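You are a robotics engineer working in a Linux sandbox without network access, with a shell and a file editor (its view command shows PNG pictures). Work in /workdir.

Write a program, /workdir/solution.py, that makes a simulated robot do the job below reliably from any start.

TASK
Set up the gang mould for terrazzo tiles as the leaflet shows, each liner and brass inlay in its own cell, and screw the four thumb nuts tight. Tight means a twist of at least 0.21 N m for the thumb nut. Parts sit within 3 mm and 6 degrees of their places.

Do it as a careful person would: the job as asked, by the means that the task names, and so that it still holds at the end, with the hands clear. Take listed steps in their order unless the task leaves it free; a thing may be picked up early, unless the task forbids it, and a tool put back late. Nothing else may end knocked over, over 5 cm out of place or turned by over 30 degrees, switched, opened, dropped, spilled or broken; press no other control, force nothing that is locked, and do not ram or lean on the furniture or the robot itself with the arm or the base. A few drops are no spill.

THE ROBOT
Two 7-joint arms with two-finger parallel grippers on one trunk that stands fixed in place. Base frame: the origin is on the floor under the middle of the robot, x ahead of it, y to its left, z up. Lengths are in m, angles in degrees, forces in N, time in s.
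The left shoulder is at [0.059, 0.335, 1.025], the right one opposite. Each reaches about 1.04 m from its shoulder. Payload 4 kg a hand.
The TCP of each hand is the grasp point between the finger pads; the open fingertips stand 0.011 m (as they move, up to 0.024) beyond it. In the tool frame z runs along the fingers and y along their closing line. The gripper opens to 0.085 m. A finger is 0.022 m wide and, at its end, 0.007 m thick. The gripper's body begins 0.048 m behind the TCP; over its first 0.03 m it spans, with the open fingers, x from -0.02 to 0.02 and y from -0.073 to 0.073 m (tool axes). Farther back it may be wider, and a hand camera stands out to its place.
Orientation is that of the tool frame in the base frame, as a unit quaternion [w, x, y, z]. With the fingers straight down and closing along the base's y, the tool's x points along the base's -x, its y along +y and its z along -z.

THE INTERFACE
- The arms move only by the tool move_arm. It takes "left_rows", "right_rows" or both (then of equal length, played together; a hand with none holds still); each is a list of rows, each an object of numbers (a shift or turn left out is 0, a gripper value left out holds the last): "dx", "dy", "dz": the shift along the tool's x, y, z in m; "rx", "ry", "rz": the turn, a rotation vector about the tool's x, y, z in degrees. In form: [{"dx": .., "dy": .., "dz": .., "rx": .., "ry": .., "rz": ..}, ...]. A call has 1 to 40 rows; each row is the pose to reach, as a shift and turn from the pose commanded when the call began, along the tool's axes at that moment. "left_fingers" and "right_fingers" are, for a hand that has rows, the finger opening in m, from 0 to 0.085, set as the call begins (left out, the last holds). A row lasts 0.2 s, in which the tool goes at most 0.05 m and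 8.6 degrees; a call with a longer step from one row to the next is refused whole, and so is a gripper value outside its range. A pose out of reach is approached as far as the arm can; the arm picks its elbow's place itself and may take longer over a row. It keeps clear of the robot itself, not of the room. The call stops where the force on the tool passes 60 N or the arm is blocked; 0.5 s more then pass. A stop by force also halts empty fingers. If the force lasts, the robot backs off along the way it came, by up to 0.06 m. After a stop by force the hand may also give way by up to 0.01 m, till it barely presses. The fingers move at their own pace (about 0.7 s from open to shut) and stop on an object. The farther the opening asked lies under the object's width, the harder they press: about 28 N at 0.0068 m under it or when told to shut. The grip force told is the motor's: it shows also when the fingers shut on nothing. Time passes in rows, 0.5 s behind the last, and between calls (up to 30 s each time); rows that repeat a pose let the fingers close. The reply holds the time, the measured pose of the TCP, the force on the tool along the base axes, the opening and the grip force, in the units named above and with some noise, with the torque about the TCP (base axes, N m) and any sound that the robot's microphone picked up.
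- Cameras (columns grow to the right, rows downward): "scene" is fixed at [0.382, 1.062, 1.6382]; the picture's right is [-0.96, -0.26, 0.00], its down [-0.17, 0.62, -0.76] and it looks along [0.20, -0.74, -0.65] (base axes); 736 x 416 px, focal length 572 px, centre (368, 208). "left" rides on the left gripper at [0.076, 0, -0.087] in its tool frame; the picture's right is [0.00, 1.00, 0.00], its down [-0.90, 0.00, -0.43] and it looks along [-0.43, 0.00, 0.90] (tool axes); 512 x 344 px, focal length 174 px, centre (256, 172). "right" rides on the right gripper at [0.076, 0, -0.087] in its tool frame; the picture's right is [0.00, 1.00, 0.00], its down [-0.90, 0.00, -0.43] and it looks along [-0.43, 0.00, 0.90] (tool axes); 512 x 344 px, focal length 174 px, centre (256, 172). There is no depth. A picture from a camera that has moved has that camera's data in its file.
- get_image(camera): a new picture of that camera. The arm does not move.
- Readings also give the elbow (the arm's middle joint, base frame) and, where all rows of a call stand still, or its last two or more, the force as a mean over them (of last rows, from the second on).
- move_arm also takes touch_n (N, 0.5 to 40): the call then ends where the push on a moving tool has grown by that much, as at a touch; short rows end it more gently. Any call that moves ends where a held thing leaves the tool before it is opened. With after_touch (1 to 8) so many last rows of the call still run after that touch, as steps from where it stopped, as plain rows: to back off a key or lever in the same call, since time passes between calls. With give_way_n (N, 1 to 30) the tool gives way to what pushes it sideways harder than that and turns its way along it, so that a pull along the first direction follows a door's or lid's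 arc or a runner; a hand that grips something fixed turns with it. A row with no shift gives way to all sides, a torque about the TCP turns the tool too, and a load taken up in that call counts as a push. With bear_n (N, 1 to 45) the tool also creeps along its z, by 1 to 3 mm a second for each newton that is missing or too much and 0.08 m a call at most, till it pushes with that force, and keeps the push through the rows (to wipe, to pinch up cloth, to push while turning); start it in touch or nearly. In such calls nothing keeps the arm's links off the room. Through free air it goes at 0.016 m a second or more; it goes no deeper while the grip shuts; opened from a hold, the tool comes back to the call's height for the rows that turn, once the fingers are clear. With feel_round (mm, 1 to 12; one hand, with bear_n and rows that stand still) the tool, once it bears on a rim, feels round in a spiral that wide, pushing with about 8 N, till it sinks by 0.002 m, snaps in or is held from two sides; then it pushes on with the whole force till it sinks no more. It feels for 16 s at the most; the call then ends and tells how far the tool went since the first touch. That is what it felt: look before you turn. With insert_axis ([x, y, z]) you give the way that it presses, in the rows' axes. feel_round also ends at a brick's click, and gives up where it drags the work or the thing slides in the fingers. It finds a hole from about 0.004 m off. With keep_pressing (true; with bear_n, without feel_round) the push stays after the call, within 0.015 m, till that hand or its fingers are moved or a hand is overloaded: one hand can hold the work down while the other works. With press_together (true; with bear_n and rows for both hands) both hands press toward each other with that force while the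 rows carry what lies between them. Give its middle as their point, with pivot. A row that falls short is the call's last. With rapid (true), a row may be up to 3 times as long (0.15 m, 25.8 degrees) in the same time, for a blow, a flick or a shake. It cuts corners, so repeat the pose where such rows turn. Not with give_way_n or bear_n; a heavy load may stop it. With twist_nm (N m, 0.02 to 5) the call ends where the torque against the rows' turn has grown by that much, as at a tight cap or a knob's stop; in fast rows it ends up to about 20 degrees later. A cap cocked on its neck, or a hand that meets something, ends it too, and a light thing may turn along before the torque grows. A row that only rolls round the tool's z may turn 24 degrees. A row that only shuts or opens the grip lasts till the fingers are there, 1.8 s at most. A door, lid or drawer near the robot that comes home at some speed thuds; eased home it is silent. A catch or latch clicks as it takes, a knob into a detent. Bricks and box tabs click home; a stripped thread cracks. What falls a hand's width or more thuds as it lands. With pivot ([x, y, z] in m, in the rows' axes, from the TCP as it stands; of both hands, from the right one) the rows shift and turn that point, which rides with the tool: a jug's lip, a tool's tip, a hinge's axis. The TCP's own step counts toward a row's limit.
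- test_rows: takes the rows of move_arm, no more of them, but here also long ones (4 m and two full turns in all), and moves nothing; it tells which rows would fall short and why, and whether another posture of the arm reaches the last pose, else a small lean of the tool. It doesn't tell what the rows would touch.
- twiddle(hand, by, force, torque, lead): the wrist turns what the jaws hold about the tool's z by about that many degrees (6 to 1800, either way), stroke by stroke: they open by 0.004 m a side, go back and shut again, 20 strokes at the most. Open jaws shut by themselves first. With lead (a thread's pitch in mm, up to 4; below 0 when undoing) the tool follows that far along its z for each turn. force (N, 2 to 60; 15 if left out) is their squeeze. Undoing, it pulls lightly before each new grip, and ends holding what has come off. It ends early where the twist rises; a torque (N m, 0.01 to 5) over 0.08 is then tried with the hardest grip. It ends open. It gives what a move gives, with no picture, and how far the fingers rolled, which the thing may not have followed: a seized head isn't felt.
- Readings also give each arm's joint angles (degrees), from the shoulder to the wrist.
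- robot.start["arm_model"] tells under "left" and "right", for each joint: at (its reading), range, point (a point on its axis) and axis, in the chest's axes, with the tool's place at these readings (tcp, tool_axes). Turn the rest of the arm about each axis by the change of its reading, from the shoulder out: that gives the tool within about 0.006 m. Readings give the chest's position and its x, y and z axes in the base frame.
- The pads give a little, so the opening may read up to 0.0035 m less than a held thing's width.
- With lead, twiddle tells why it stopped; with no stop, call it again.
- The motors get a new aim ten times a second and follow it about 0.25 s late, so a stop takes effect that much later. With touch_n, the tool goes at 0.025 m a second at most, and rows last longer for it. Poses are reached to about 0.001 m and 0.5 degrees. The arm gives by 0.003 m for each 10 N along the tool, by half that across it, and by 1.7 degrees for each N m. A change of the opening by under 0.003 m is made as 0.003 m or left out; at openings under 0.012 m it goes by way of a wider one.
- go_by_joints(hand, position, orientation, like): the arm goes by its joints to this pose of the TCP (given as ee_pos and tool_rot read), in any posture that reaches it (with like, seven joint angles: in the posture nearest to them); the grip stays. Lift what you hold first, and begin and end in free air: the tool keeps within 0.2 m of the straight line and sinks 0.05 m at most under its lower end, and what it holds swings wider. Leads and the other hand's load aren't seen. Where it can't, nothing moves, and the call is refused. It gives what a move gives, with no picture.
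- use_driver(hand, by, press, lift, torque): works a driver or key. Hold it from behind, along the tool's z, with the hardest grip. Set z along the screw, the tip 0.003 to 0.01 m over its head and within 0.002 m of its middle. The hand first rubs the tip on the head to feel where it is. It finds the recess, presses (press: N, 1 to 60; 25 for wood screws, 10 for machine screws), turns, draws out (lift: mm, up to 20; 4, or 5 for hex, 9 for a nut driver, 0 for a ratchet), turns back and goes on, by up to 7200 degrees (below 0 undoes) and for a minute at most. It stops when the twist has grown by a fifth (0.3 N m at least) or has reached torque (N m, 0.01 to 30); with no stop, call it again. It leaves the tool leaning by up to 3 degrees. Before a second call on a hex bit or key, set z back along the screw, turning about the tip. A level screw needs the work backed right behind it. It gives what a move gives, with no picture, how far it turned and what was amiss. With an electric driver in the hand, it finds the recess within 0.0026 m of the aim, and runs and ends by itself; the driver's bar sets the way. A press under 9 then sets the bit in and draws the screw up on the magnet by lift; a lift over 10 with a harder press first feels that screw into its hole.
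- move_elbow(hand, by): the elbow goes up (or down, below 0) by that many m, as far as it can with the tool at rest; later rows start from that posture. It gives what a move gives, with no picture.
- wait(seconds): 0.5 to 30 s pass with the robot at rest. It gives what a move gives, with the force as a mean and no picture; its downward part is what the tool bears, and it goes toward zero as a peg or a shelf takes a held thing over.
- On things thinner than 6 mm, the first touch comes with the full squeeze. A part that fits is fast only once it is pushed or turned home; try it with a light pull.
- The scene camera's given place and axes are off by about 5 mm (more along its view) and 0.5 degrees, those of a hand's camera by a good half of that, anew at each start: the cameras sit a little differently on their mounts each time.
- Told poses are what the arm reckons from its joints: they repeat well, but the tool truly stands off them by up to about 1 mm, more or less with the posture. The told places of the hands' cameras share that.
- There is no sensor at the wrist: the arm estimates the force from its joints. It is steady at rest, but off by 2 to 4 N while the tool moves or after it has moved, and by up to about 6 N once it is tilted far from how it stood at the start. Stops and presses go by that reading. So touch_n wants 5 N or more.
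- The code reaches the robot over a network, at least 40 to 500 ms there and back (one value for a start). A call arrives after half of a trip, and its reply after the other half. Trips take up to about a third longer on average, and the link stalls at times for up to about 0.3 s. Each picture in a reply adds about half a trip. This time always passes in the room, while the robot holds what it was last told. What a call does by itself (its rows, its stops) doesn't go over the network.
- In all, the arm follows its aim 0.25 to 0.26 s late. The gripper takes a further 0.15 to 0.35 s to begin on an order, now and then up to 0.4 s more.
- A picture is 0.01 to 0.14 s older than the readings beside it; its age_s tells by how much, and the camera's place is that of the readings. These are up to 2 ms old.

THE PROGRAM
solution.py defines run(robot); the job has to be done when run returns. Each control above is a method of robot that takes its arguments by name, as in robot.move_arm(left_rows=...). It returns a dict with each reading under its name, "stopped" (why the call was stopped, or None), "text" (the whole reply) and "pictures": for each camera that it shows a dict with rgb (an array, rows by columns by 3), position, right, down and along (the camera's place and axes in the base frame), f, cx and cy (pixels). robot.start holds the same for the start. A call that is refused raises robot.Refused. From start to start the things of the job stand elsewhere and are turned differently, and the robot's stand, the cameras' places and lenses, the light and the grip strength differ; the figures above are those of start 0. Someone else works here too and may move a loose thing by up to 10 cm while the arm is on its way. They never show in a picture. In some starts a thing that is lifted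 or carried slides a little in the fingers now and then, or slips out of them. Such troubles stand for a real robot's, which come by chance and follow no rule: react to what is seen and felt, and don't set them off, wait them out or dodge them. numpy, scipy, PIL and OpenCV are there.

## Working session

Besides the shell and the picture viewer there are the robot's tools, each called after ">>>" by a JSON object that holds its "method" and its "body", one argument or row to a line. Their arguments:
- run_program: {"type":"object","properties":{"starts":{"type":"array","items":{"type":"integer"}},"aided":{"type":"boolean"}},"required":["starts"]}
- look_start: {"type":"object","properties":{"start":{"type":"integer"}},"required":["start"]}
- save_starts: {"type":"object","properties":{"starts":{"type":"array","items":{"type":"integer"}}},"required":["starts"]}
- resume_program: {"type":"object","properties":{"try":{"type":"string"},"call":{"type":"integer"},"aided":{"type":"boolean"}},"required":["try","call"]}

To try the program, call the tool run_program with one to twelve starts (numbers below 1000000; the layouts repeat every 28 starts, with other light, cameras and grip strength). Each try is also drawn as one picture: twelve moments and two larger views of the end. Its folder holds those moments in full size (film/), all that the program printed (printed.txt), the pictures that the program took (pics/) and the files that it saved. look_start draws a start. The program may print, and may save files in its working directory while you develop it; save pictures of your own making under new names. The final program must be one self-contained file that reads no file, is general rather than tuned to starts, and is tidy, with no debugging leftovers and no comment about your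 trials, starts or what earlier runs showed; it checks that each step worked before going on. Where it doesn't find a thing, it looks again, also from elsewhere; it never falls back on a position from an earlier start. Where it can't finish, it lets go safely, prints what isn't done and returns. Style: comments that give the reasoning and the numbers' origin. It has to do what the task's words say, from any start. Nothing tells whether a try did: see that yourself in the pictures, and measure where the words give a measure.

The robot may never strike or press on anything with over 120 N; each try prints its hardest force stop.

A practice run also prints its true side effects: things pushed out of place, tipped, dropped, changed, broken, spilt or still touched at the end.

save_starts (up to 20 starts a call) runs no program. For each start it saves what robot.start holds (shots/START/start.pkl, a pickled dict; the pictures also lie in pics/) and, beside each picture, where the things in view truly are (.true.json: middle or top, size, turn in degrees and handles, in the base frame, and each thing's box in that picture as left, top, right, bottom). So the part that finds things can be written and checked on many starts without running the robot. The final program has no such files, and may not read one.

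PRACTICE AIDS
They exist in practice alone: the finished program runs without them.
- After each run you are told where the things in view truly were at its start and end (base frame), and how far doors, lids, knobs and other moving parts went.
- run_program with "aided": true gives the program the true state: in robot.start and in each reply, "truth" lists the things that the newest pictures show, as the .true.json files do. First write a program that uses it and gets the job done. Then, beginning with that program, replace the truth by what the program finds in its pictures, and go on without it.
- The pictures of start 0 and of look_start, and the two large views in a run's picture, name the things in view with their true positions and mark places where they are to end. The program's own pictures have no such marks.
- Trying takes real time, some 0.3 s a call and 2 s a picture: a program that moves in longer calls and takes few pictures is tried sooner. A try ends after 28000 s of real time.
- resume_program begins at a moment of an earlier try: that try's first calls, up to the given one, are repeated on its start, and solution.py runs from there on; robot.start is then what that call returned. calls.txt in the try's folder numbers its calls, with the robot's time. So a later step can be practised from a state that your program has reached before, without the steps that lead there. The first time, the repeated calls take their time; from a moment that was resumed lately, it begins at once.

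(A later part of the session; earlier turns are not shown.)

```bash
cd /workdir && cat src/37_strays.py src/40_arms.py
```

```text
# ---------------------------------------------------------------------------
# Finding a part that has fallen, and may lie anywhere and anyhow
# ---------------------------------------------------------------------------

class Evidence:
    """What a picture says about a missing part: each pixel votes for it or against it.

    A pixel of the part's colour votes for it, unless a known thing there accounts for that colour.
    Deep shadow, which takes all colour away, has no vote.
    """

    # In shade or sheen these are taken for one another.
    ALIKE = {"grey": ("grey", "dark"), "dark": ("dark", "grey"), "brass": ("brass", "yellow"),
             "yellow": ("yellow", "brass")}
    CHANCE = 0.25   # how clear an edge seems along any line through a cluttered picture
    BAND = 8        # pixels: an edge counts as much as a band of votes this wide

    def __init__(self, view, colour, things):
        self.view, alike = view, self.ALIKE.get(colour, [colour])
        ends = view.on_level(np.stack(np.meshgrid(*map(np.arange, view.size)), -1), TABLE)
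        shares, known = np.ones(ends.shape[:2]), np.zeros(ends.shape[:2], np.uint8)
        for thing in things:
            back = inv(thing.pose)
            for solid in thing.kind.shape.solids:
                at = np.nonzero(view.outline([solid], thing.pose))
                enters = solid.span(apply(back, view.eye), apply(back, ends[at]), 0.0)[0]
                wall = view.eye[2] + enters * (TABLE - view.eye[2]) < thing.middle[2] + thing.kind.size[2] / 2 - MM
                same = (thing.kind.colour in alike) | (wall & (thing.kind is SIDES and "grey" in alike))
                known[at] = np.where(enters < shares[at], same, known[at])
                shares[at] = np.minimum(shares[at], enters)
        self.depth = (shares * np.linalg.norm(ends - view.eye, axis=-1)).astype(np.float32)
        shown = view.masks[colour] & ~(view.masks["black"] & (colour == "brass"))
        shown |= view.masks["yellow"] & (colour == "brass")
        shown &= (cv2.dilate(known, np.ones((5, 5))) == 0) & (ends[..., 0] > FRONT - 0.02)
        against = ~np.any([view.masks[name] for name in ("black", *alike)], 0)
        self.votes = cv2.GaussianBlur((shown * np.float32(1) - against) * view.free, (0, 0), 1.0)

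    def sees(self, points):
        """The points' pixels, and which of the points no known thing hides."""
        pixels, distance = self.view.project(points), np.linalg.norm(points - self.view.eye, axis=-1)
        return pixels, self.view.pick(self.depth, pixels) > (distance - 3 * MM) * self.view.pick(self.view.free, pixels)

    def at(self, points):
        pixels, seen = self.sees(points)
        return self.view.pick(self.votes, pixels) * seen

    def weigh(self, surface, edges):
        """The votes within the outline of a surface and the clearness of its edges, in square pixels.

        Both hold many poses' samples, in the room. Also tells which points of the surface are seen.
        """
        view, (points, normals), (places, along, a, b) = self.view, surface, edges
        (pixels, seen), sight = self.sees(points), view.eye - points
        area = np.maximum((normals * sight).sum(-1), 0) * view.focal ** 2 / (sight ** 2).sum(-1) ** 1.5
        votes = (area * view.pick(self.votes, pixels) * seen).sum(-1)
        (pixels, shown), sight = self.sees(places), view.eye - places
        along = view.project(places + along) - pixels
        shown &= (np.maximum((a * sight).sum(-1), (b * sight).sum(-1)) > 0) & view.pick(view.free, pixels)
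        clear = view.ridge_at(pixels, along[..., ::-1] * (1, -1)) - self.CHANCE
        return votes + self.BAND * (clear * shown * np.linalg.norm(along, axis=-1)).sum(-1), seen


def traces(kind, evidence, area, trail, count):
    """Where the pictures agree most that there is something of the kind's colour, near a trail of points."""
    blur, layers = min(kind.size[:2].min() / 4 + 0.004, 0.012) / CELL, []
    heights = TABLE + np.arange(6, 60, 8) * MM
    for z in heights:
        points, votes, total = level_grid(area, z), 0.0, 1.0
        for one in evidence:
            weight = one.view.pick(one.view.free, one.view.project(points)) * nearness(one.view, points)
            votes, total = votes + weight * np.maximum(one.at(points), -0.3), total + weight
        layers.append(cv2.GaussianBlur(np.maximum(votes / total, 0), (0, 0), blur))
    score, height, found = np.max(layers, 0), heights[np.argmax(layers, 0)], []
    # A part that falls comes to rest within a hand's breadth or so, and nobody moves one farther.
    score /= 1 + (KDTree(np.array(trail)[:, :2]).query(points[..., :2])[0] / 0.1) ** 4
    while len(found) < count and score.max() > 0.05:
        at = np.unravel_index(score.argmax(), score.shape)
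        found.append(np.r_[points[at][:2], height[at], score[at]])
        score[np.linalg.norm(points - points[at], axis=-1) < 0.05] = 0
    return found


def surface_of(kind, count):
    """Points scattered evenly over a kind's hull, and its outward normals there."""
    hull, random = ConvexHull(kind.corners), np.random.default_rng(0)
    corners = kind.corners[hull.simplices]
    areas = np.linalg.norm(np.cross(corners[:, 1] - corners[:, 0], corners[:, 2] - corners[:, 0]), axis=1)
    faces = np.searchsorted(np.cumsum(areas), (np.arange(count) + 0.5) / count * areas.sum())
    shares = random.dirichlet(np.ones(3), count)
    return (corners[faces] * shares[..., None]).sum(1), hull.equations[faces, :3] * hull.area / count


def grope(kind, point, evidence, count):
    """Poses near a point at which the kind's outline takes in the most votes, best first.

    Many random poses each climb by random steps that get smaller.
    """
    random = np.random.default_rng(0)
    surface = np.array(surface_of(kind, 120))
    edges = kind.shape.samples[kind.shape.samples[:, 13] == 0]
    stride = len(edges) / 120
    edges = edges[(np.arange(120) * stride).astype(int)]
    edges = np.array([edges[:, :3], edges[:, 3:6] * edges[:, 12:13] * stride, edges[:, 6:9], edges[:, 9:12]])
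    for samples in (surface, edges):
        samples[0] -= kind.middle
    arms = np.sqrt((kind.size ** 2).sum() - kind.size ** 2) / 2   # how far a turn about each axis carries the corners
    whole = sum(np.linalg.norm(surface[1], axis=1).sum() / 4 * one.view.focal ** 2 / ((point - one.view.eye) ** 2).sum()
                for one in evidence)

    def votes(turns, places):
        placed = [samples[:, None] @ np.swapaxes(turns, 1, 2) for samples in (surface, edges)]
        for samples in placed:
            samples[0] += places[:, None]
        scores, seen = zip(*[one.weigh(*placed) for one in evidence])
        # What no picture sees of the surface is likely sunk into something, and counts twice against it.
        return sum(scores) - 2 * whole * (1 - np.any(seen, 0).mean(1))

    turns, places = Rotation.random(400, random).as_matrix(), np.tile(point, (400, 1))
    scores = votes(turns, places)
    for number, step in enumerate(np.geomspace(kind.size.max() / 5, 0.5 * MM, 200)):
        turned = turns @ Rotation.from_rotvec(random.normal(0, np.minimum(step / arms, 0.5), places.shape)).as_matrix()
        moved = places + (turns @ random.normal(0, step * kind.size ** 0.5 / kind.size.max() ** 0.5 / 2, places.shape)[..., None])[..., 0]
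        trials = votes(turned, moved)
        better = trials > scores
        turns[better], places[better], scores[better] = turned[better], moved[better], trials[better]
        keep = np.argsort(-scores)[:max(400 - 3 * number, 60)]
        turns, places, scores = turns[keep], places[keep], scores[keep]
    poses = []
    for rotation, place in zip(turns, places):
        pose = shift(*place)
        pose[:3, :3] = rotation
        pose = pose @ shift(*-kind.middle)
        if all(differ(kind, pose, other) > 3 * MM for other in poses):
            poses.append(pose)
    return poses[:count]


def differ(kind, a, b):
    """How far the corners of a part in one pose are at most from those in another."""
    return np.linalg.norm(apply(a, kind.corners)[:, None] - apply(b, kind.corners), axis=-1).min(1).max()


def flipped(kind, pose):
    """The poses in which a part's main body has the same outline as in this one."""
    core = shift(*kind.middle if kind is DIVIDERS else kind.shape.solids[0].middle)
    return [pose @ core @ turn(axis, 180) @ inv(core) for axis in (X, Y, Z)]


def squared(kind, pose):
    """A pose that is close to one of the part's ways to lie on a level, made exactly that."""
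    faces = kind.hull.normals @ pose[:3, :3].T
    down = faces[faces[:, 2].argmin()]
    if down[2] < -np.cos(4 * DEG):
        middle = shift(*apply(pose, kind.middle))
        pose = middle @ from_step(np.r_[0, 0, 0, np.cross(Z, down)]) @ inv(middle) @ pose
    # A part that is the same either way up is taken to be upright.
    return flipped(kind, pose)[1] if kind.reversible and tilt_of(pose) > 90 else pose


def locate(kind, point, evidence, others, room):
    """The best pose of a part that lies near a point in any attitude, with its merit."""
    views = [one.view for one in evidence]

    def refined(start, doubt):
        fit = fit_shape(kind.shape, start, views, doubt, others, (4, 3, 2, 1.5), shift(*kind.middle))
        return merit(kind, fit, views, others) * (1.0 if room.bears(kind, fit.pose) else 0.6), fit.pose

    doubt, starts = spread(3, 3, 3, 8, 8, 8), grope(kind, point, evidence, 8)
    finds = [refined(pose, doubt) for start in starts for pose in [start] + flipped(kind, start)]
    finds += [refined(pose, doubt) for pose in [best(finds)[1]] + flipped(kind, best(finds)[1])]
    score, pose = best(finds)
    return score, squared(kind, pose)


# ---------------------------------------------------------------------------
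# The arms
# ---------------------------------------------------------------------------

HANDS = ("left", "right")
SIGN = {"left": 1, "right": -1}          # the right arm is the left one's mirror image
DOWN = turn(Y, 180)                      # fingers down, camera toward the robot
UPPER_ARM, FOREARM, WRIST = 0.4208, 0.3143, 0.3095   # lengths, from the arm model
REACH = 0.731                            # shoulder to wrist, with the elbow still bent by 12 degrees
OPEN = 0.085


def shoulder(hand):
    return np.array([0.06, 0.33 * SIGN[hand], 1.025])


def posture(hand, tools):
    """For tool poses (one or many): shoulder-to-wrist distance and joint angles, elbow up."""
    mirror = np.array([1, SIGN[hand], 1])
    axes = tools[..., :3, :3] * mirror * mirror[:, None]
    way = (tools[..., :3, 3] - WRIST * tools[..., :3, 2] - shoulder(hand)) * mirror
    stretch = np.linalg.norm(way, axis=-1)
    span = np.clip(stretch, 0.2, UPPER_ARM + FOREARM - 1e-4)
    heading = np.arctan2(way[..., 1], way[..., 0])
    lift = np.arccos(way[..., 2] / stretch) - np.arccos(
        (UPPER_ARM ** 2 + span ** 2 - FOREARM ** 2) / (2 * UPPER_ARM * span))
    bend = np.arccos((span ** 2 - UPPER_ARM ** 2 - FOREARM ** 2) / (2 * UPPER_ARM * FOREARM))
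    forearm = Rotation.from_euler("ZY", np.stack([heading, lift + bend], -1).reshape(-1, 2))
    wrist = np.swapaxes(forearm.as_matrix().reshape(axes.shape), -1, -2) @ axes
    joints = [-heading, lift, 0 * lift, bend, np.arctan2(wrist[..., 1, 2], wrist[..., 0, 2]),
              np.arccos(np.clip(wrist[..., 2, 2], -1, 1)), np.arctan2(-wrist[..., 2, 1], wrist[..., 2, 0])]
    return stretch, np.stack(joints, -1) / DEG


def tool_pose(position, twist, lean=np.zeros(3)):
    """Fingers down, leant by a rotation vector and then twisted about the vertical (degrees)."""
    return shift(*position) @ turn(Z, twist) @ turn(lean, 1) @ DOWN


def twist_and_lean(tool):
    twist = yaw_of(tool @ DOWN)
    return twist, to_step(turn(Z, -twist) @ tool @ DOWN)[3:] / DEG


def within_reach(hand, tool):
    """The tool pose, drawn level toward the shoulder as far as its reach demands."""
    way = tool[:3, 3] - WRIST * tool[:3, 2] - shoulder(hand)
    level = np.linalg.norm(way[:2])
    excess = level - np.sqrt(max(REACH ** 2 - way[2] ** 2, 0.01))
    return shift(*(-way[:2] / level * excess)) @ tool if excess > 0 else tool


def path(hand, start, goal, pace=0.04, swing=8.0):
    """Poses from start to goal, at most `pace` m and `swing` degrees apart."""
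    (twist, lean), (last_twist, last_lean) = twist_and_lean(start), twist_and_lean(goal)
    # The last joint cannot go round, so the twist goes the way that this joint has to.
    change = posture(hand, goal)[1] - posture(hand, start)[1]
    wanted = -SIGN[hand] * (change[6] + change[0] + 0.5 * change[4])
    twisting = wanted + wrap(last_twist - twist - wanted)
    if max(apart(start, goal) / np.array([0.1, 15])) < 1:
        twisting = wrap(twisting)
    way, leaning = goal[:3, 3] - start[:3, 3], last_lean - lean
    angle = np.hypot(np.linalg.norm(leaning), twisting)
    for count in itertools.count(int(max(np.linalg.norm(way) / pace, angle / swing)) + 1):
        poses = [within_reach(hand, tool_pose(
            start[:3, 3] + share * way, twist + share * twisting, lean + share * leaning))
            for share in np.arange(1, count + 1) / count]
        steps = np.array([apart(a, b) for a, b in zip([start] + poses, poses)])
        if (steps.max(0) < (0.049, 8.5)).all() or count > 150:   # a row's limits
            return poses


def passable(hand, poses):
    """Whether the wrist can follow these poses: off its stops and never straight."""
    wrist = posture(hand, np.array(poses))[1][:, 4:]
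    return (np.abs(wrist) < (150, 115, 168)).all() and wrist[:, 1].min() > 12 and (
        np.abs(np.diff(wrist, axis=0)) < 35).all()


def abreast(poses, point):
    """The pose on the way through the poses that is nearest to a point."""
    way = [a @ from_step(share * to_step(inv(a) @ b))
           for a, b in zip(poses, poses[1:]) for share in np.linspace(0, 1, 21)]
    return min(way, key=lambda pose: np.linalg.norm(pose[:3, 3] - point))


class Arm:
    """One arm with its gripper and camera."""

    STICK = spread(0.3, 0.3, 0.3, 0.12, 0.12, 0.12)   # how far the tool comes to rest off its aim

    def __init__(self, robot, hand, readings):
        self.robot, self.hand, self.readings = robot, hand, readings
        self.lens, self.home = Lens(), self.pose
        self.resync()

    @property
    def pose(self):
        w, x, y, z = self.readings[self.hand + "_tool_rot"]
        pose = shift(*self.readings[self.hand + "_ee_pos"])
        pose[:3, :3] = Rotation.from_quat([x, y, z, w]).as_matrix()
        return pose

    @property
    def joints(self):
        return np.array(self.readings[self.hand + "_joint angles"])

    @property
    def opening(self):
        return self.readings[self.hand + "_gripper_width"]

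    @property
    def force(self):
        mean = self.readings.get(self.hand + "_mean force")
        return np.array(mean or self.readings[self.hand + "_force"])

    def note(self, reply):
        for hand in HANDS:
            self.readings.pop(hand + "_mean force", None)
        self.readings.update(reply)
        return reply["stopped"]

    def resync(self, aim=None):
        """Rows count from the commanded pose; where a call has lost track of it, take a guess."""
        self.aim, self.doubt = self.pose if aim is None else aim, np.diag((3 * self.STICK) ** 2)

    def follow(self, goal):
        """Keep track of the commanded pose over a free move, with a Kalman filter.

        Rows are relative, so a slight error of the aim's turn grows into a shift on a
        long move; and a single reading is off by as much as the joints stick.
        """
        back = inv(goal) @ self.aim
        carry = np.kron(np.eye(2), back[:3, :3])
        carry[:3, 3:] = np.cross(back[:3, 3], back[:3, :3].T).T
        doubt = carry @ self.doubt @ carry.T + np.diag((0.3 * self.STICK) ** 2)
        gain = doubt @ np.linalg.inv(doubt + np.diag(self.STICK ** 2))
        self.aim = goal @ from_step(gain @ to_step(inv(goal) @ self.pose))
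        self.doubt = doubt - gain @ doubt
        if self.is_off(goal):
            self.resync()

    def is_off(self, goal):
        return max(apart(goal, self.pose) / np.array([3 * MM, 2])) > 1

    def rows(self, poses):
        steps = [to_step(inv(self.aim) @ pose) / (1, 1, 1, DEG, DEG, DEG) for pose in poses]
        return [dict(zip(("dx", "dy", "dz", "rx", "ry", "rz"), map(float, step))) for step in steps]

    def play(self, poses, fingers=None, free=True, **options):
        """Go through the poses, one a row; returns why the arm stopped early, if it did."""
        if fingers is not None:
            options[self.hand + "_fingers"] = float(np.clip(fingers, 0.0, OPEN))
        while poses:
            # A call has 40 rows at most, and a row's rotation must stay under half a turn.
            count = next((i for i, pose in enumerate(poses[:40])
                          if apart(self.aim, pose)[1] > 170), min(len(poses), 40))
            batch, poses = poses[:count], poses[count:]
            options[self.hand + "_rows"] = self.rows(batch)
            stopped = self.note(self.robot.move_arm(**options))
            if stopped and "touch_n" in options:   # the command stays on the way, abreast of the tool
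                self.resync(abreast([self.aim] + batch, self.pose[:3, 3]))
            elif stopped or "bear_n" in options:
                self.resync()
            elif "out of reach" in self.readings["text"] and self.is_off(batch[-1]):
                self.resync()
                stopped = "the arm fell short"
            elif free and not poses:
                self.follow(batch[-1])
            else:
                self.aim = batch[-1]
            if stopped:
                return stopped
        return None

    def move(self, *goals, pace=0.04, **options):
        poses = []
        for goal in goals:
            poses += path(self.hand, poses[-1] if poses else self.aim, goal, pace)
        return self.play(poses + poses[-1:], **options)

    def press(self, *goals, pace, force):
        """A move that may end in contact; tells whether the push grew to this force."""
        return self.move(*goals, pace=pace, touch_n=force, free=False) and self.readings["stopped"]

    def swing(self, goal):
        """Go by the joints into the elbow-up posture, which leaves the wrist the most play."""
        goal = within_reach(self.hand, goal)
        x, y, z, w = Rotation.from_matrix(goal[:3, :3]).as_quat()
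        try:
            self.note(self.robot.go_by_joints(
                hand=self.hand, position=goal[:3, 3].tolist(), orientation=[w, x, y, z],
                like=posture(self.hand, goal)[1].tolist()))
        except self.robot.Refused:
            return False
        self.resync()
        return True

    def look(self):
        picture = self.robot.get_image(camera=self.hand)["pictures"][self.hand]
        return View(picture, self.lens, self.opening)
```

```bash
cd /workdir && cat src/50_plan.py src/55_seats.py
```

```text
# ---------------------------------------------------------------------------
# Planning: which hand takes a part, how, and whether it has to set it down on the way
# ---------------------------------------------------------------------------

@functools.cache
def hand_points(opening):
    """Points on the hand at an opening in whole mm, closest on the fingers."""
    points = np.concatenate([wire(solid, solid.radius / 6) for solid in hand_at(opening).solids])
    return points[points[:, 2] > -0.26]


def form_grips(name, width, y, low, high, floors):
    faces = {"round": 12, "square": 2, "hexagon": 3}[name]
    return [(0, y, face * 180 / faces, width, low, high, floors) for face in range(faces)]


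def grips_of(kind):
    """Pairs of faces to grip: place, closing direction, width, foot, top, fingertip heights (mm)."""
    if kind is SIDES:
        return [(x, 0, 90, BAR[1], 0, SIDE, (5, 12)) for x in (0, -15, 15, -28, 28)]
    if kind is STRAPS:
        return [(x, 0, 90, BAR[1], 0, STRAP, (-1.5, 1)) for x in (0, -12, 12)]
    if kind is DIVIDERS:
        return [(0, 0, 90, 7.8, 0, 41, (20, 30)), (0, 0, 0, 34, 27, 41, (29.5,))]
    if kind is NUTS:   # each pad on two teeth
        return [(0, 0, angle, 30, HUB, NUT, (3.5,)) for angle in range(15, 180, 30)]
    if kind in INLAYS.values():
        return form_grips(kind.name.split()[0], kind.size[0] / MM, 0, 0, INLAY, (4, 10))
    # A liner. Fingers hardly fit between two of them, so there it is held by its boss.
    grips = [(0, y, 0, 48.3, 0, LINER, (1.3,)) for y in (12, 0)] + [(0, 0, 90, 68.3, 0, LINER, (1.3,))]
    if kind.colour in FORMS:
        grips += form_grips(FORMS[kind.colour], BOSSES[kind.colour], BOSS_Y, LINER, BOSS, (LINER + 0.4,))
    return grips


def pivots_of(kind):
    """The pairs of faces about which a part can be turned over; the last figure is half their length."""
    if kind is DIVIDERS:   # high on its ends, so that the fingertips clear the bench when it stands
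        return [(0, 0, 0, 78.8, 10, 27, 3.9)]
    if kind is NUTS:
        return [(0, 0, 75, 30, HUB, NUT, 5)]
    if kind in INLAYS.values():   # a hexagon on its side is taken by two corners
        return [(0, 0, 90, kind.size[1] / MM, 0, INLAY, 15 if kind.period == 90 else 5)]
    if kind in LINERS.values():
        return [(0, 0, 0, 48.3, 0, LINER, 34), (0, 0, 90, 68.3, 0, LINER, 24)]
    return []


class Grasps:
    """All ways to hold a kind of part: tool poses in its frame, widths and costs.

    The hand may lean about its closing line, which keeps the pads flat on the part
    and draws the wrist back toward the shoulder; most of the mould is out of reach
    of an upright hand. A lean above zero puts the camera on the upper side. Leaning
    one way to take a toppled part and the other way to leave it gives it a quarter turn.
    """

    POINTS = np.array(list(itertools.product(np.arange(-10.5, 11), np.arange(0.5, PAD[1]))))   # of a pad

    def __init__(self, kind, toppled):
        self.kind, self.found = kind, []
        for x, y, closing, width, foot, top, floors in grips_of(kind):
            frame = flat(x * MM, y * MM, (foot + top) / 2 * MM, closing)
            # A leaning part is placed too poorly for the low boss to be a safe hold.
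            extra = (x / 22) ** 2 + 4 * (toppled and foot == LINER)
            for lean, floor in itertools.product(range(-30, 51, 5), floors):
                self.add(frame, width, (np.inf, (top - foot) / 2), lean, floor - (foot + top) / 2, 0, extra)
        for pivot, quarter in itertools.product(pivots_of(kind) * toppled, range(4)):
            x, y, closing, width, foot, top, half = pivot
            frame = flat(x * MM, y * MM, (foot + top) / 2 * MM, closing) @ turn(X, 90 * quarter)
            face = np.roll([half, (top - foot) / 2], quarter)
            ground = apply(inv(frame), kind.corners)[:, 2].min() / MM
            floors = {max(ground + 1, face[1] - depth) for depth in (6, 11, 18)}
            for lean, floor, aside in itertools.product(range(-40, 66, 5), floors, (0, -3, 3)):
                self.add(frame, width, face, lean, floor, aside, 0.2 * abs(aside))
        self.tools, self.widths, self.costs, self.corners = map(np.array, zip(*self.found))

    def add(self, frame, width, face, lean, floor, aside, extra):
        """A grasp on two faces of this half length and height, which lie across the frame's x."""
        sin, cos = np.sin(lean * DEG), np.cos(lean * DEG)
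        tip = floor + PAD[0] / 2 * abs(sin)
        along, up = self.POINTS @ (-cos, sin), tip + self.POINTS @ (sin, cos)
        along = along[np.abs(up) < face[1]]
        # The patch in which pad and part touch is centred on the faces.
        offset = aside - along.sum() / max(len(along), 1)
        area = (np.abs(along + offset) < face[0]).sum()
        if area < 30:
            return
        ahead, cost = tip_ahead(width * MM), (lean / (25 if lean > 0 else 14)) ** 2 + 100 / area + extra
        local = shift(offset * MM, 0, tip * MM) @ turn(Y, lean) @ DOWN @ shift(z=-ahead)
        # For a quick check: the corners of the fingertips and of the camera, which meet things first.
        corners = np.r_[prism(rectangle(PAD[0], width + 7), ahead / MM, ahead / MM)[::2], [(106, 0, -76)]] * MM
        for flip in (-90, 90):
            tool = frame @ turn(Z, flip) @ local
            points = apply(tool, hand_points(round(width + 4)))
            if min(solid.gap(points).min() for solid in self.kind.shape.solids) > 0.5 * MM:
                self.found.append((tool, width * MM, cost, apply(tool, corners)))


grasps_of = functools.cache(Grasps)


def strain(hand, tools, rise, spare=4):
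    """The cost of tool poses for an arm that must also get `rise` above them; inf if it can't.

    A plan keeps some mm and degrees to spare, for what a closer look will change.
    """
    stretch, joints = posture(hand, tools)
    stretch = np.maximum(stretch, posture(hand, raised(tools, rise))[0])
    bend, roll, pitch, spin = np.moveaxis(np.abs(joints[..., 3:]), -1, 0)
    able = (stretch < REACH - spare * MM) & (tools[..., 2, 2] < -0.4)
    able &= np.max([bend - 140, roll - 114, 14 - pitch, pitch - 114, spin - 164], 0) < -spare
    cost = (np.maximum(stretch - 0.70, 0) / 0.03) ** 2 + (np.maximum(spin - 120, 0) / 50) ** 2
    return np.where(able, cost + (np.maximum(35 - pitch, 0) / 20) ** 2, np.inf)


def way_in(tool):
    """The direction from which the hand comes to a part: from above, in the plane of its pads."""
    return unit(Z - tool[:3, 1] * tool[2, 1])


def crowding(room, tool, width):
    """The cost of the fingers' nearness to other things, and the play that suits them best."""
    if room.gaps(apply(tool, hand_points(round(width / MM)))).min() < 0.6 * MM:
        return np.inf, 0.0
    choice = 0.0, 0.0
    for play in (6 * MM, 4 * MM, 2.5 * MM, 1.6 * MM):   # on each side of the part
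        if play <= choice[0]:
            break
        points = apply(tool, hand_points(round(min(width + 2 * play, OPEN) / MM)))
        points = points[points[:, 2] < TABLE + 0.15]
        # Heights are better known than places, so the check starts a little way up.
        track = points + np.array([3, 9, 16, 25, 36, 50])[:, None, None] * MM * way_in(tool)
        choice = max(choice, (min(play, room.gaps(track).min()), play))
    return ((1.8 * MM / choice[0]) ** 2 if choice[0] > 0.9 * MM else np.inf), choice[1]


class Site:
    """Poses of a part, with the cost of each grasp there (hand by pose by grasp).

    The full check for collisions is slow, so it is made only for entries that look best.
    """

    def __init__(self, grasps, poses, room, rise=0.03):
        self.grasps, self.poses, self.room = grasps, np.array(poses), room
        self.costs, self.plays = np.full((2, len(poses), len(grasps.tools)), np.inf), {}
        for i, pose in enumerate(self.poses):
            tools = pose @ grasps.tools
            some = np.flatnonzero(tools[:, 2, 2] < 0)
            some = some[room.gaps(apply(pose, grasps.corners[some])).min(1) > 0] if len(some) else some
            for hand in (0, 1) if len(some) else ():
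                self.costs[hand, i, some] = strain(HANDS[hand], tools[some], rise)

    def settled(self, pose, grasp):
        """True if this entry's cost is final already; it is made so otherwise."""
        if (pose, grasp) in self.plays:
            return True
        cost, self.plays[pose, grasp] = crowding(self.room, self.tool(pose, grasp), self.grasps.widths[grasp])
        self.costs[:, pose, grasp] += cost
        return False

    def tool(self, pose, grasp):
        return self.poses[pose] @ self.grasps.tools[grasp]


class Carry:
    """One planned pick and place; a pose that isn't given is the best one for the grasp."""

    def __init__(self, hand, grasp, source, goal, start=None, end=None):
        start, end = (site.costs[hand, :, grasp].argmin() if pose is None else pose
                      for site, pose in ((source, start), (goal, end)))
        self.hand, self.grip, self.width = HANDS[hand], source.grasps.tools[grasp], source.grasps.widths[grasp]
        self.origin, self.target = source.poses[start], goal.poses[end]
        self.sound = source.settled(start, grasp) and goal.settled(end, grasp)
        self.play = source.plays[start, grasp]
        self.cost = source.costs[hand, start, grasp] + goal.costs[hand, end, grasp] + source.grasps.costs[grasp]
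        if self.sound:
            ends = [raised(tool, 0.05) for tool in (source.tool(start, grasp), goal.tool(end, grasp))]
            if not passable(self.hand, path(self.hand, *ends)):
                goal.costs[hand, end, grasp], self.sound = np.inf, False


def cheapest(costs):
    return np.unravel_index(costs.argmin(), costs.shape)


def plan_direct(source, goal):
    for _ in range(4000):
        total = source.costs.min(1) + goal.costs.min(1) + source.grasps.costs
        if not np.isfinite(total.min()):
            break
        carry = Carry(*cheapest(total), source, goal)
        if carry.sound:
            return carry
    return None


def plan_relay(source, spots, goal):
    """The first leg of the best way by one of the spots, and the cost of both legs."""
    for _ in range(1000):
        first, second = (spots.costs + (site.costs.min(1) + site.grasps.costs)[:, None] for site in (source, goal))
        total = first.min((0, 2)) + second.min((0, 2))
        spot = total.argmin()
        if not np.isfinite(total[spot]):
            break
        there = Carry(*cheapest(first[:, spot]), source, spots, end=spot)
        on = Carry(*cheapest(second[:, spot]), spots, goal, start=spot)
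        if there.sound and on.sound:
            return there, total[spot]
    return None, np.inf


def free_spots(kind, room, base):
    """Poses at which a part would stand flat and clear: on the bench, a board or the base."""
    long = kind.size[0] > 0.1
    outline = rectangle(*kind.size[:2]) if long else polygon(np.hypot(*kind.size[:2]) / 2, 4, first=45) * 1.1
    shares = np.linspace(-1, 1, 40 if long else 9)
    patch = np.array([(*(outline.max(0) * (u, v)), 0) for u in shares for v in (-1, -0.5, 0, 0.5, 1)])
    grid = np.array(list(itertools.product(np.arange(-0.36, 0.37, 0.02), np.arange(-0.18, 0.13, 0.01))))
    spots = []
    for level, yaw in itertools.product((BOARD, TABLE, base[2, 3] + PLATE * MM), (0, 90) if long else (0,)):
        places = apply(levelled(base), np.c_[grid, np.zeros(len(grid))]) * (1, 1, 0) + level * Z
        points = places[:, None] + apply(turn(Z, yaw_of(base) + yaw), patch)
        borne = ((room.gaps(points - MM * Z) < 0) & (room.gaps(points + MM * Z) > 0)).all(1)
        borne &= points[..., 0].min(1) > FRONT + 0.02
        space = room.gaps(points + 12 * MM * Z).min(1) + room.gaps(points + 3 * MM * Z).min(1)
        for i in np.argsort(-space * borne, kind="stable")[:(borne & (space > 10 * MM)).sum()]:
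            if all(np.linalg.norm(places[i] - spot[:3, 3]) > 0.05 for spot in spots):
                spots.append(flat(*places[i], yaw_of(base) + yaw))
    spots.sort(key=lambda spot: np.linalg.norm(spot[:2, 3] - base[:2, 3] + (0.05, 0)))
    return [spot @ turn(Z, yaw) for spot in spots[:16] for yaw in range(0, 360, 180 if long else 30)]


def alike(kind, pose):
    """The poses in which a part looks the same as in this one."""
    return [pose @ turn(Z, yaw) for yaw in range(0, 360, kind.period or 15)]


def with_first_turn(kind, costs, axis):
    """A nut is turned in by a tooth before the hand lets go, and its targets lie a tooth apart."""
    return np.maximum(costs, np.roll(costs, 1, axis)) if kind is NUTS else costs


def plan_righting(thing, room, base):
    """The next carry that stands a toppled part up on a free spot, or turns it half way there."""
    kind, grasps = thing.kind, grasps_of(thing.kind, True)
    spots = free_spots(kind, room, base)
    source, goal = Site(grasps, alike(kind, thing.pose), room), Site(grasps, spots, room)
    direct = plan_direct(source, goal) if spots else None
    if direct or not spots or not pivots_of(kind):
        return direct
    spin = {DIVIDERS: 90, NUTS: 15}.get(kind, 0)
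    on_edge = [rested(kind, spot @ turn(Y, 90) @ turn(Z, spin + flip) @ shift(*-kind.middle), spot[2, 3])
               for spot in spots[:120] for flip in (0, 180)]
    return plan_relay(source, Site(grasps, on_edge, room), goal)[0]


def plan_carry(thing, targets, rise, room, base):
    """The next carry for a part, whether it ends at a target, and the cost of the whole way."""
    extra = 2.0   # what setting a part down and taking it anew is worth
    if askew(thing.pose):   # from a level place it is taken more exactly
        righting = plan_righting(thing, room, base)
        if righting:
            return righting, False, righting.cost + 5 * extra
    grasps = grasps_of(thing.kind, False)
    source, goal = Site(grasps, [thing.pose], room), Site(grasps, targets, room, rise)
    goal.costs = with_first_turn(thing.kind, goal.costs, 1)
    direct = plan_direct(source, goal)
    cost = direct.cost if direct else np.inf
    if cost > extra + 3:
        spots = free_spots(thing.kind, room, base)
        relay, both = plan_relay(source, Site(grasps, spots, room), goal) if spots else (None, cost)
        if both + extra < cost:
            return relay, False, both + extra
    return direct, True, cost


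def plan_landing(kind, hand, start, grip, width, targets, rise, room):
    """The best target for a part that is in the hand already, and the fingers' play there."""
    tools = np.array(targets) @ grip
    costs, finds = with_first_turn(kind, strain(hand, tools, rise, 0), 0), []
    for i in np.argsort(costs)[:np.isfinite(costs).sum()]:
        cost, play = crowding(room, tools[i], width)
        if passable(hand, path(hand, start, raised(tools[i], 0.05))):   # a tight place is left to the touch
            finds.append((-min(cost, 50) - costs[i] - apart(start, tools[i])[1] / 90, targets[i], max(play, 0.0016)))
    return best(finds)[1:] if finds else None


def plan_strokes(place, room):
    """How to turn a nut: hand, tool pose (in the nut's frame) as a stroke begins, and its angle.

    A stroke takes in whole teeth. The far nuts need a lean toward the shoulder, which turns
    away with the stroke, so their strokes are shorter.
    """
    step, strokes = 10, (120, 90, 60, 30)
    site = Site(grasps_of(NUTS, False), [place @ turn(Z, -angle) for angle in range(0, 360, step)], room)
    for _ in range(300):
        worst = np.maximum.accumulate([np.roll(site.costs, -i, 1) for i in range(strokes[0] // step + 1)])
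        total = np.array([worst[angle // step] + 300 / angle for angle in strokes]) + 3 * site.grasps.costs
        stroke, hand, first, grasp = cheapest(total)
        if not np.isfinite(total.min()):
            break
        poses = (first + np.arange(strokes[stroke] // step + 1)) % len(site.poses)
        if all([site.settled(pose, grasp) for pose in poses]):
            if passable(HANDS[hand], [site.tool(pose, grasp) for pose in poses]):
                return HANDS[hand], inv(place) @ site.tool(first, grasp), strokes[stroke]
            site.costs[hand, first, grasp] = np.inf
    return None


# ---------------------------------------------------------------------------
# The leaflet: where each part goes, in the order of its steps
# ---------------------------------------------------------------------------

class Seat:
    """A place in the mould.

    `entry` is how far above it a part first meets what guides it, and `rest` how far above
    it the hand may have to leave the part.
    """

    def __init__(self, name, kind, x, y, z, yaw, entry, rest=0.0, on=None):
        self.name, self.kind, self.on = name, kind, on
        self.local, self.entry, self.rest = flat(x * MM, y * MM, z * MM, yaw), entry * MM, rest * MM
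        self.thing = None   # the part that sits here
        self.turned, self.tight = 0.0, False   # of a nut: degrees so far, and whether it has met the torque

    @property
    def done(self):
        return self.tight if self.kind is NUTS else self.thing is not None


def leaflet():
    """The seats, step by step, in the base's frame (an inlay's in its liner's)."""
    lines = {"pin side": STUDS[-1][1], "plain side": STUDS[0][1]}
    liners = {colour: Seat(colour + " liner", LINERS[colour], cell * PITCH, 0, PLATE, 0, PIN_TOP - PLATE)
              for colour, cell in CELLS.items()}
    return [
        [Seat("slotted side, " + name, SIDES, 0, y, PLATE, 180 * (y > 0), STUD_TOP - PLATE)
         for name, y in lines.items()],
        # Green has no boss to hold it by, so it comes first, while it has no neighbours.
        [liners[colour] for colour in ("green", "red", "blue", "yellow")],
        [Seat(kind.name, kind, 0, BOSS_Y, LINER, 0, BOSS - LINER, on=liners[colour])
         for colour, kind in INLAYS.items()],
        [Seat(f"divider {slot + 3}", DIVIDERS, slot * PITCH, 0, PLATE, 90, SIDE) for slot in range(-2, 3)],
        # A strap is so thin that the fingertips may land on the side before it does.
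        [Seat("strap, " + name, STRAPS, 0, y, PLATE + SIDE, 0, STUD_TOP - PLATE - SIDE, 2.2)
         for name, y in lines.items()],
        # A nut sinks by 1.7 mm over the stud's tapered end; from there on it has to be turned.
        [Seat(f"thumb nut {i + 1}", NUTS, x, y, TOP, 0, STUD_TOP - TOP, STUD_TOP - TOP - 1.7)
         for i, (x, y) in enumerate(STUDS)],
    ]


def working_place(base, room):
    """Where to slide the base so that the hands reach its far side best.

    It stays within 43 mm and 12 degrees of where it was, and 4 mm off other things.
    """
    rim = np.array([(*point, 0) for point in np.linspace(
        rectangle(*BASE.size[:2]), np.roll(rectangle(*BASE.size[:2]), 1, 0), 30).reshape(-1, 2)])
    rim = np.r_[rim + 5 * MM * Z, rim + PLATE * MM * Z]
    moves = [step for step in itertools.product(range(-42, 1, 2), range(-40, 41, 8), range(-12, 13, 2))
             if np.hypot(*step[:2]) < 43]
    poses = np.array([[shift(x * MM * share, y * MM * share) @ base @ turn(Z, yaw * share)
                       for share in (0.5, 1)] for x, y, yaw in moves])
    points = np.einsum("nsij,pj->nspi", poses[..., :3, :3], rim) + poses[..., None, :3, 3]
    least = min(4 * MM, room.gaps(apply(base, rim)).min())
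    poses = poses[room.gaps(points).min((1, 2)) >= least, 1]
    far = np.sign(base[0, 1])
    seats = poses @ flat(0, far * STUDS[-1][1] * MM, PLATE * MM, 0)
    site = Site(grasps_of(SIDES, False), seats, room, 0.05)
    cost = np.minimum((site.costs + site.grasps.costs).min((0, 2)), 100 + 1000 * seats[:, 0, 3])
    way = np.array([apart(base, pose) for pose in poses])
    return poses[(cost + (way[:, 0] / 0.08) ** 2 + (way[:, 1] / 20) ** 2).argmin()]
```

```bash
cd /workdir && cat src/60_bench.py src/80_run.py
```

```text
# ---------------------------------------------------------------------------
# What lies on the bench
# ---------------------------------------------------------------------------

# Kinds of one colour and size are looked for together, and the large ones first.
LARGE = [[BASE], [SIDES], [STRAPS], *([kind] for kind in LINERS.values()), [DIVIDERS]]
SMALL = [list(INLAYS.values()), [NUTS]]
PARTS = list(itertools.chain(*LARGE, *SMALL))[1:]


class Trouble(Exception):
    """A step did not go as it should."""


@functools.lru_cache(2)
def mould_with(seats):
    """The base and the parts in these seats as one body."""
    shape = Shape().join(BASE.shape, np.eye(4))
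    for seat in seats:
        shape.join(seat.kind.shape, seat.on.local @ seat.local if seat.on else seat.local)
    return Kind("mould", shape, BASE.colour, 1, 360)


class Bench:
    """The things that have been found, and the leaflet's seats."""

    def __init__(self):
        self.things, self.steps = [], leaflet()
        self.seats = [seat for step in self.steps for seat in step]
        self.trails = {}     # by colour: where missing parts were last known to be
        self.begun = False   # once parts have been handled, they may have fallen

    def all_of(self, *kinds):
        return [thing for thing in self.things if thing.kind in kinds]

    def missing(self, kinds):
        return [kind for kind in kinds for _ in range(kind.count - len(self.all_of(kind)))]

    def loose(self, *kinds):
        return [thing for thing in self.all_of(*kinds) if all(seat.thing is not thing for seat in self.seats)]

    @property
    def parts(self):
        return [thing for thing in self.things if thing.kind.colour != "wood"]

    @property
    def base(self):
        return self.all_of(BASE)[0]

    @property
    def area(self):
        """Where to look for parts. The bench ends 0.6 m beside the base; the floor has their colours too."""
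        area = BENCH.copy()
        for base in self.all_of(BASE):
            area[:, 1] = area[:, 1].clip(base.pose[1, 3] - 0.58, base.pose[1, 3] + 0.58)
        return area

    def place_of(self, seat):
        return (seat.on.thing if seat.on else self.base).pose @ seat.local

    def room(self, without=None):
        return Room([thing for thing in self.things if thing is not without])

    def around(self, pose, *without, reach=0.1):
        """The parts that may hide one at this pose from a camera."""
        return [(thing.kind.shape, thing.pose) for thing in self.parts if thing not in without
                and np.linalg.norm(thing.middle - pose[:3, 3]) < reach + thing.kind.size[0] / 2]

    def forget(self, thing, origin=None):
        """Count a part as missing: it is near where it was thought to be, or on its way there."""
        way = np.linspace(thing.middle if origin is None else origin[:3, 3], thing.middle, 20)
        self.trails.setdefault(thing.kind.colour, []).extend(way)
        self.things.remove(thing)
        for seat in self.seats:
            if seat.thing is thing:
                seat.thing, seat.turned = None, 0.0

    def find(self, kinds, views):
        """Look in the pictures for the parts of these kinds that are not yet known."""
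        missing, finds = self.missing(kinds), []
        if missing:
            room = self.room() if self.all_of(TRAY) else None   # of no use without the boards
            taken = [(thing.kind, thing.pose) for thing in self.parts]
            for guess in guesses(missing[0], views, self.area, len(missing) + 4, taken):
                finds += [(*identify(kind, guess, views, self.around(guess), room), kind)
                          for kind in dict.fromkeys(missing)]
        for score, pose, kind in sorted(finds, key=lambda find: -find[0]):
            if score > FOUND:
                self.add(kind, pose, not self.begun and not askew(pose))

    def add(self, kind, pose, sure):
        """Take a find for true unless it is a known part over again."""
        twice = (Room(self.parts).gaps(apply(pose, kind.body) + 2 * MM * Z) < 0).mean() > 0.15
        if self.missing([kind]) and not twice:
            self.things.append(Thing(kind, pose, sure))
            note("found", kind.name, pose)

    def find_boards(self, views):
        """Each board is looked for under what it carries at the start."""
        for board, kinds in ((RACK, [STRAPS, SIDES]), (LINER_TRAY, LINERS.values()), (TRAY, [DIVIDERS])):
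            load = np.array([thing.middle for thing in self.all_of(*kinds)])
            if len(load) and self.missing([board]):
                beside = [point for base in self.all_of(BASE) for point in apply(base.pose, BASE.corners[:8:2])]
                self.things.append(Thing(board, find_board(board, load, beside, views)))
                self.things += [Thing(CRADLE, thing.pose) for thing in self.all_of(*kinds) if board is TRAY]

    def find_all(self, views):
        """Check the known parts and look for all others, as they would lie if nothing had fallen."""
        built = any(seat.thing for seat in self.seats)
        if built:
            self.refit_mould(views, widely=True)
        for thing in self.loose(*PARTS, *[BASE] * (not built)):
            kind, near = thing.kind, best_views(thing.kind, thing.pose, views, 1)
            others, room, score = self.around(thing.pose, thing), self.room(thing), 0.0
            if near:
                score, thing.pose = follow_up(kind, thing.pose, near[0], others, room)
            if score < CLEARLY:
                note("gone", kind.name, score)
                self.forget(thing)
        for group in LARGE:
            self.find(group, views)
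        self.find_boards(views)
        for group in SMALL:
            self.find(group, views)

    def strays(self, kind, views):
        """Points at which a missing part may lie."""
        found = traces(kind, [Evidence(view, kind.colour, self.things) for view in views], self.area,
                       self.trails.get(kind.colour) or [thing.middle for thing in self.all_of(TRAY, BASE)], 3)
        note("traces", kind.name, *np.round(found, 3))
        return [trace[:3] for trace in found]

    def examine(self, kind, point, views):
        """Look for a missing part of this kind or its rivals near a point, in pictures from all round it."""
        if np.linalg.norm(point - self.base.middle) < 0.2 and kind is not BASE:
            self.refit_mould(views)
        evidence, room = [Evidence(view, kind.colour, self.things) for view in views], self.room()
        reach = kind.size.max() / 4 + 0.02
        for trace in traces(kind, evidence, np.array([point[:2] - reach, point[:2] + reach]), [point], 1):
            point = trace[:3]
        others, finds = self.around(shift(*point)), []
        for rival in dict.fromkeys(self.missing(kind.rivals)):
            score, pose = locate(rival, point, evidence, others, room)
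            guess = flat(*apply(pose, rival.middle)[:2], BOARD, yaw_of(pose))
            finds += [(score, pose, rival), (*identify(rival, guess, views, others, room), rival)]
            for seat in self.seats:
                if seat.kind is rival and not seat.thing and (not seat.on or seat.on.thing):
                    place = raised(self.place_of(seat), seat.rest * (rival is NUTS))
                    if np.linalg.norm(place[:3, 3] - point) < reach:
                        fit = fit_shape(rival.shape, place, views, spread(1, 1, 0.5, 0.3, 0.3, 2), others)
                        finds.append((HABIT * merit(rival, fit, views, others), fit.pose, rival))
        note("examined", kind.name, *[find[0] for find in finds], best(finds)[1])
        score, pose, kind = best(finds)
        if score > CLEARLY:
            self.add(kind, pose, True)

    def confirm(self, thing, view):
        """Take a close look at a loose part; False if it is, or lies, other than was thought."""
        kind, was = thing.kind, thing.pose
        others, room = self.around(was, thing), self.room(thing)
        finds = [(*follow_up(kind, was, view, others, room), kind)]
        finds += [(*identify(rival, was, [view], others, room), rival) for rival in kind.rivals
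                  if not askew(was) and (self.loose(rival) or self.missing([rival]))]
        note("confirm", kind.name, *[find[0] for find in finds], inv(was) @ best(finds)[1])
        score, pose, seen = best(finds)
        if score < FOUND:
            raise Trouble(f"the {kind.name} is not where it was")
        for other in self.loose(seen) if seen is not kind else ():
            other.kind = kind
        thing.kind, thing.pose = seen, min(alike(seen, pose), key=lambda pose: apart(was, pose)[1])
        thing.sure = askew(pose) == askew(was)
        return seen is kind and max(apart(was, thing.pose) / np.array([4 * MM, 6])) < 1

    def move_mould(self, pose):
        """Give the base a new pose; what has been built on it goes along."""
        change, self.base.pose = pose @ inv(self.base.pose), pose
        for seat in self.seats:
            if seat.thing:
                seat.thing.pose = change @ seat.thing.pose

    def refit_mould(self, views, widely=False):
        """Fit the base with all that is built on it, but for the nuts, whose teeth may stand anyhow."""
        seats = tuple(seat for seat in self.seats if seat.thing and seat.kind is not NUTS)
        mould, was = mould_with(seats), self.base.pose
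        others = self.around(was, self.base, *[seat.thing for seat in seats], reach=0.2)
        views, starts = best_views(mould, was, views, 3), [was]
        if widely:
            turned = [was @ turn(Z, yaw) for yaw in np.arange(-24, 25, 1.5)]
            starts += sweep(mould, turned, lattice(X, Y, (105, 105), 3), views, others)[:3]
        starts = [was] + [sweep(mould, [start], lattice(X, Y), views, others)[0] for start in starts]
        fits = [fit_shape(mould.shape, start, views, spread(3, 3, 0.1, 0.03, 0.03, 2), others)
                for start in starts]
        support, fit = best([(fit.support * (HABIT if fit is fits[0] else 1), fit) for fit in fits])
        note("mould", *[fit.support for fit in fits], round(fit.length), inv(was) @ fit.pose)
        if support < 0.22:   # under half of what a true fit has
            raise Trouble("the mould is not where it was")
        self.move_mould(flat(*fit.pose[:2, 3], TABLE, yaw_of(fit.pose)))

    def adopt(self, seat):
        """Count a loose part as seated if it has come to lie in this seat, or a nut on its stud."""
        for thing in self.loose(seat.kind):
            rise = np.clip(thing.pose[2, 3] - self.place_of(seat)[2, 3], 0, seat.rest * (seat.kind is NUTS))
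            for pose in alike(seat.kind, raised(self.place_of(seat), rise)):
                distance, angle = apart(pose, thing.pose)
                if distance < 3 * MM and (angle < 8 or seat.kind is NUTS and not askew(thing.pose)):
                    seat.thing, thing.pose = thing, pose
                    seat.turned = THREAD * (1 - rise / seat.rest) if seat.kind is NUTS else 0.0
        return seat.thing

    def seated(self, seat, views, play):
        """Fit the part in a seat within the given play; gives its merit and its offset."""
        thing, others = seat.thing, self.around(seat.thing.pose, seat.thing)
        fit = fit_shape(thing.kind.shape, thing.pose, views, play, others)
        score = merit(thing.kind, fit, views, others)
        note("seated", seat.name, score, fit.support, round(fit.length), inv(thing.pose) @ fit.pose)
        return score, inv(thing.pose) @ fit.pose


def run(robot):
    job = Job(robot)
    try:
        job.work()
    except Trouble as trouble:
        print("Giving up:", trouble)
    finally:
        job.finish()
    undone = [seat.name for seat in job.bench.seats if not seat.done]
    print("Not done: " + "; ".join(undone) if undone else "The mould is set up and its four nuts are tight.")
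```

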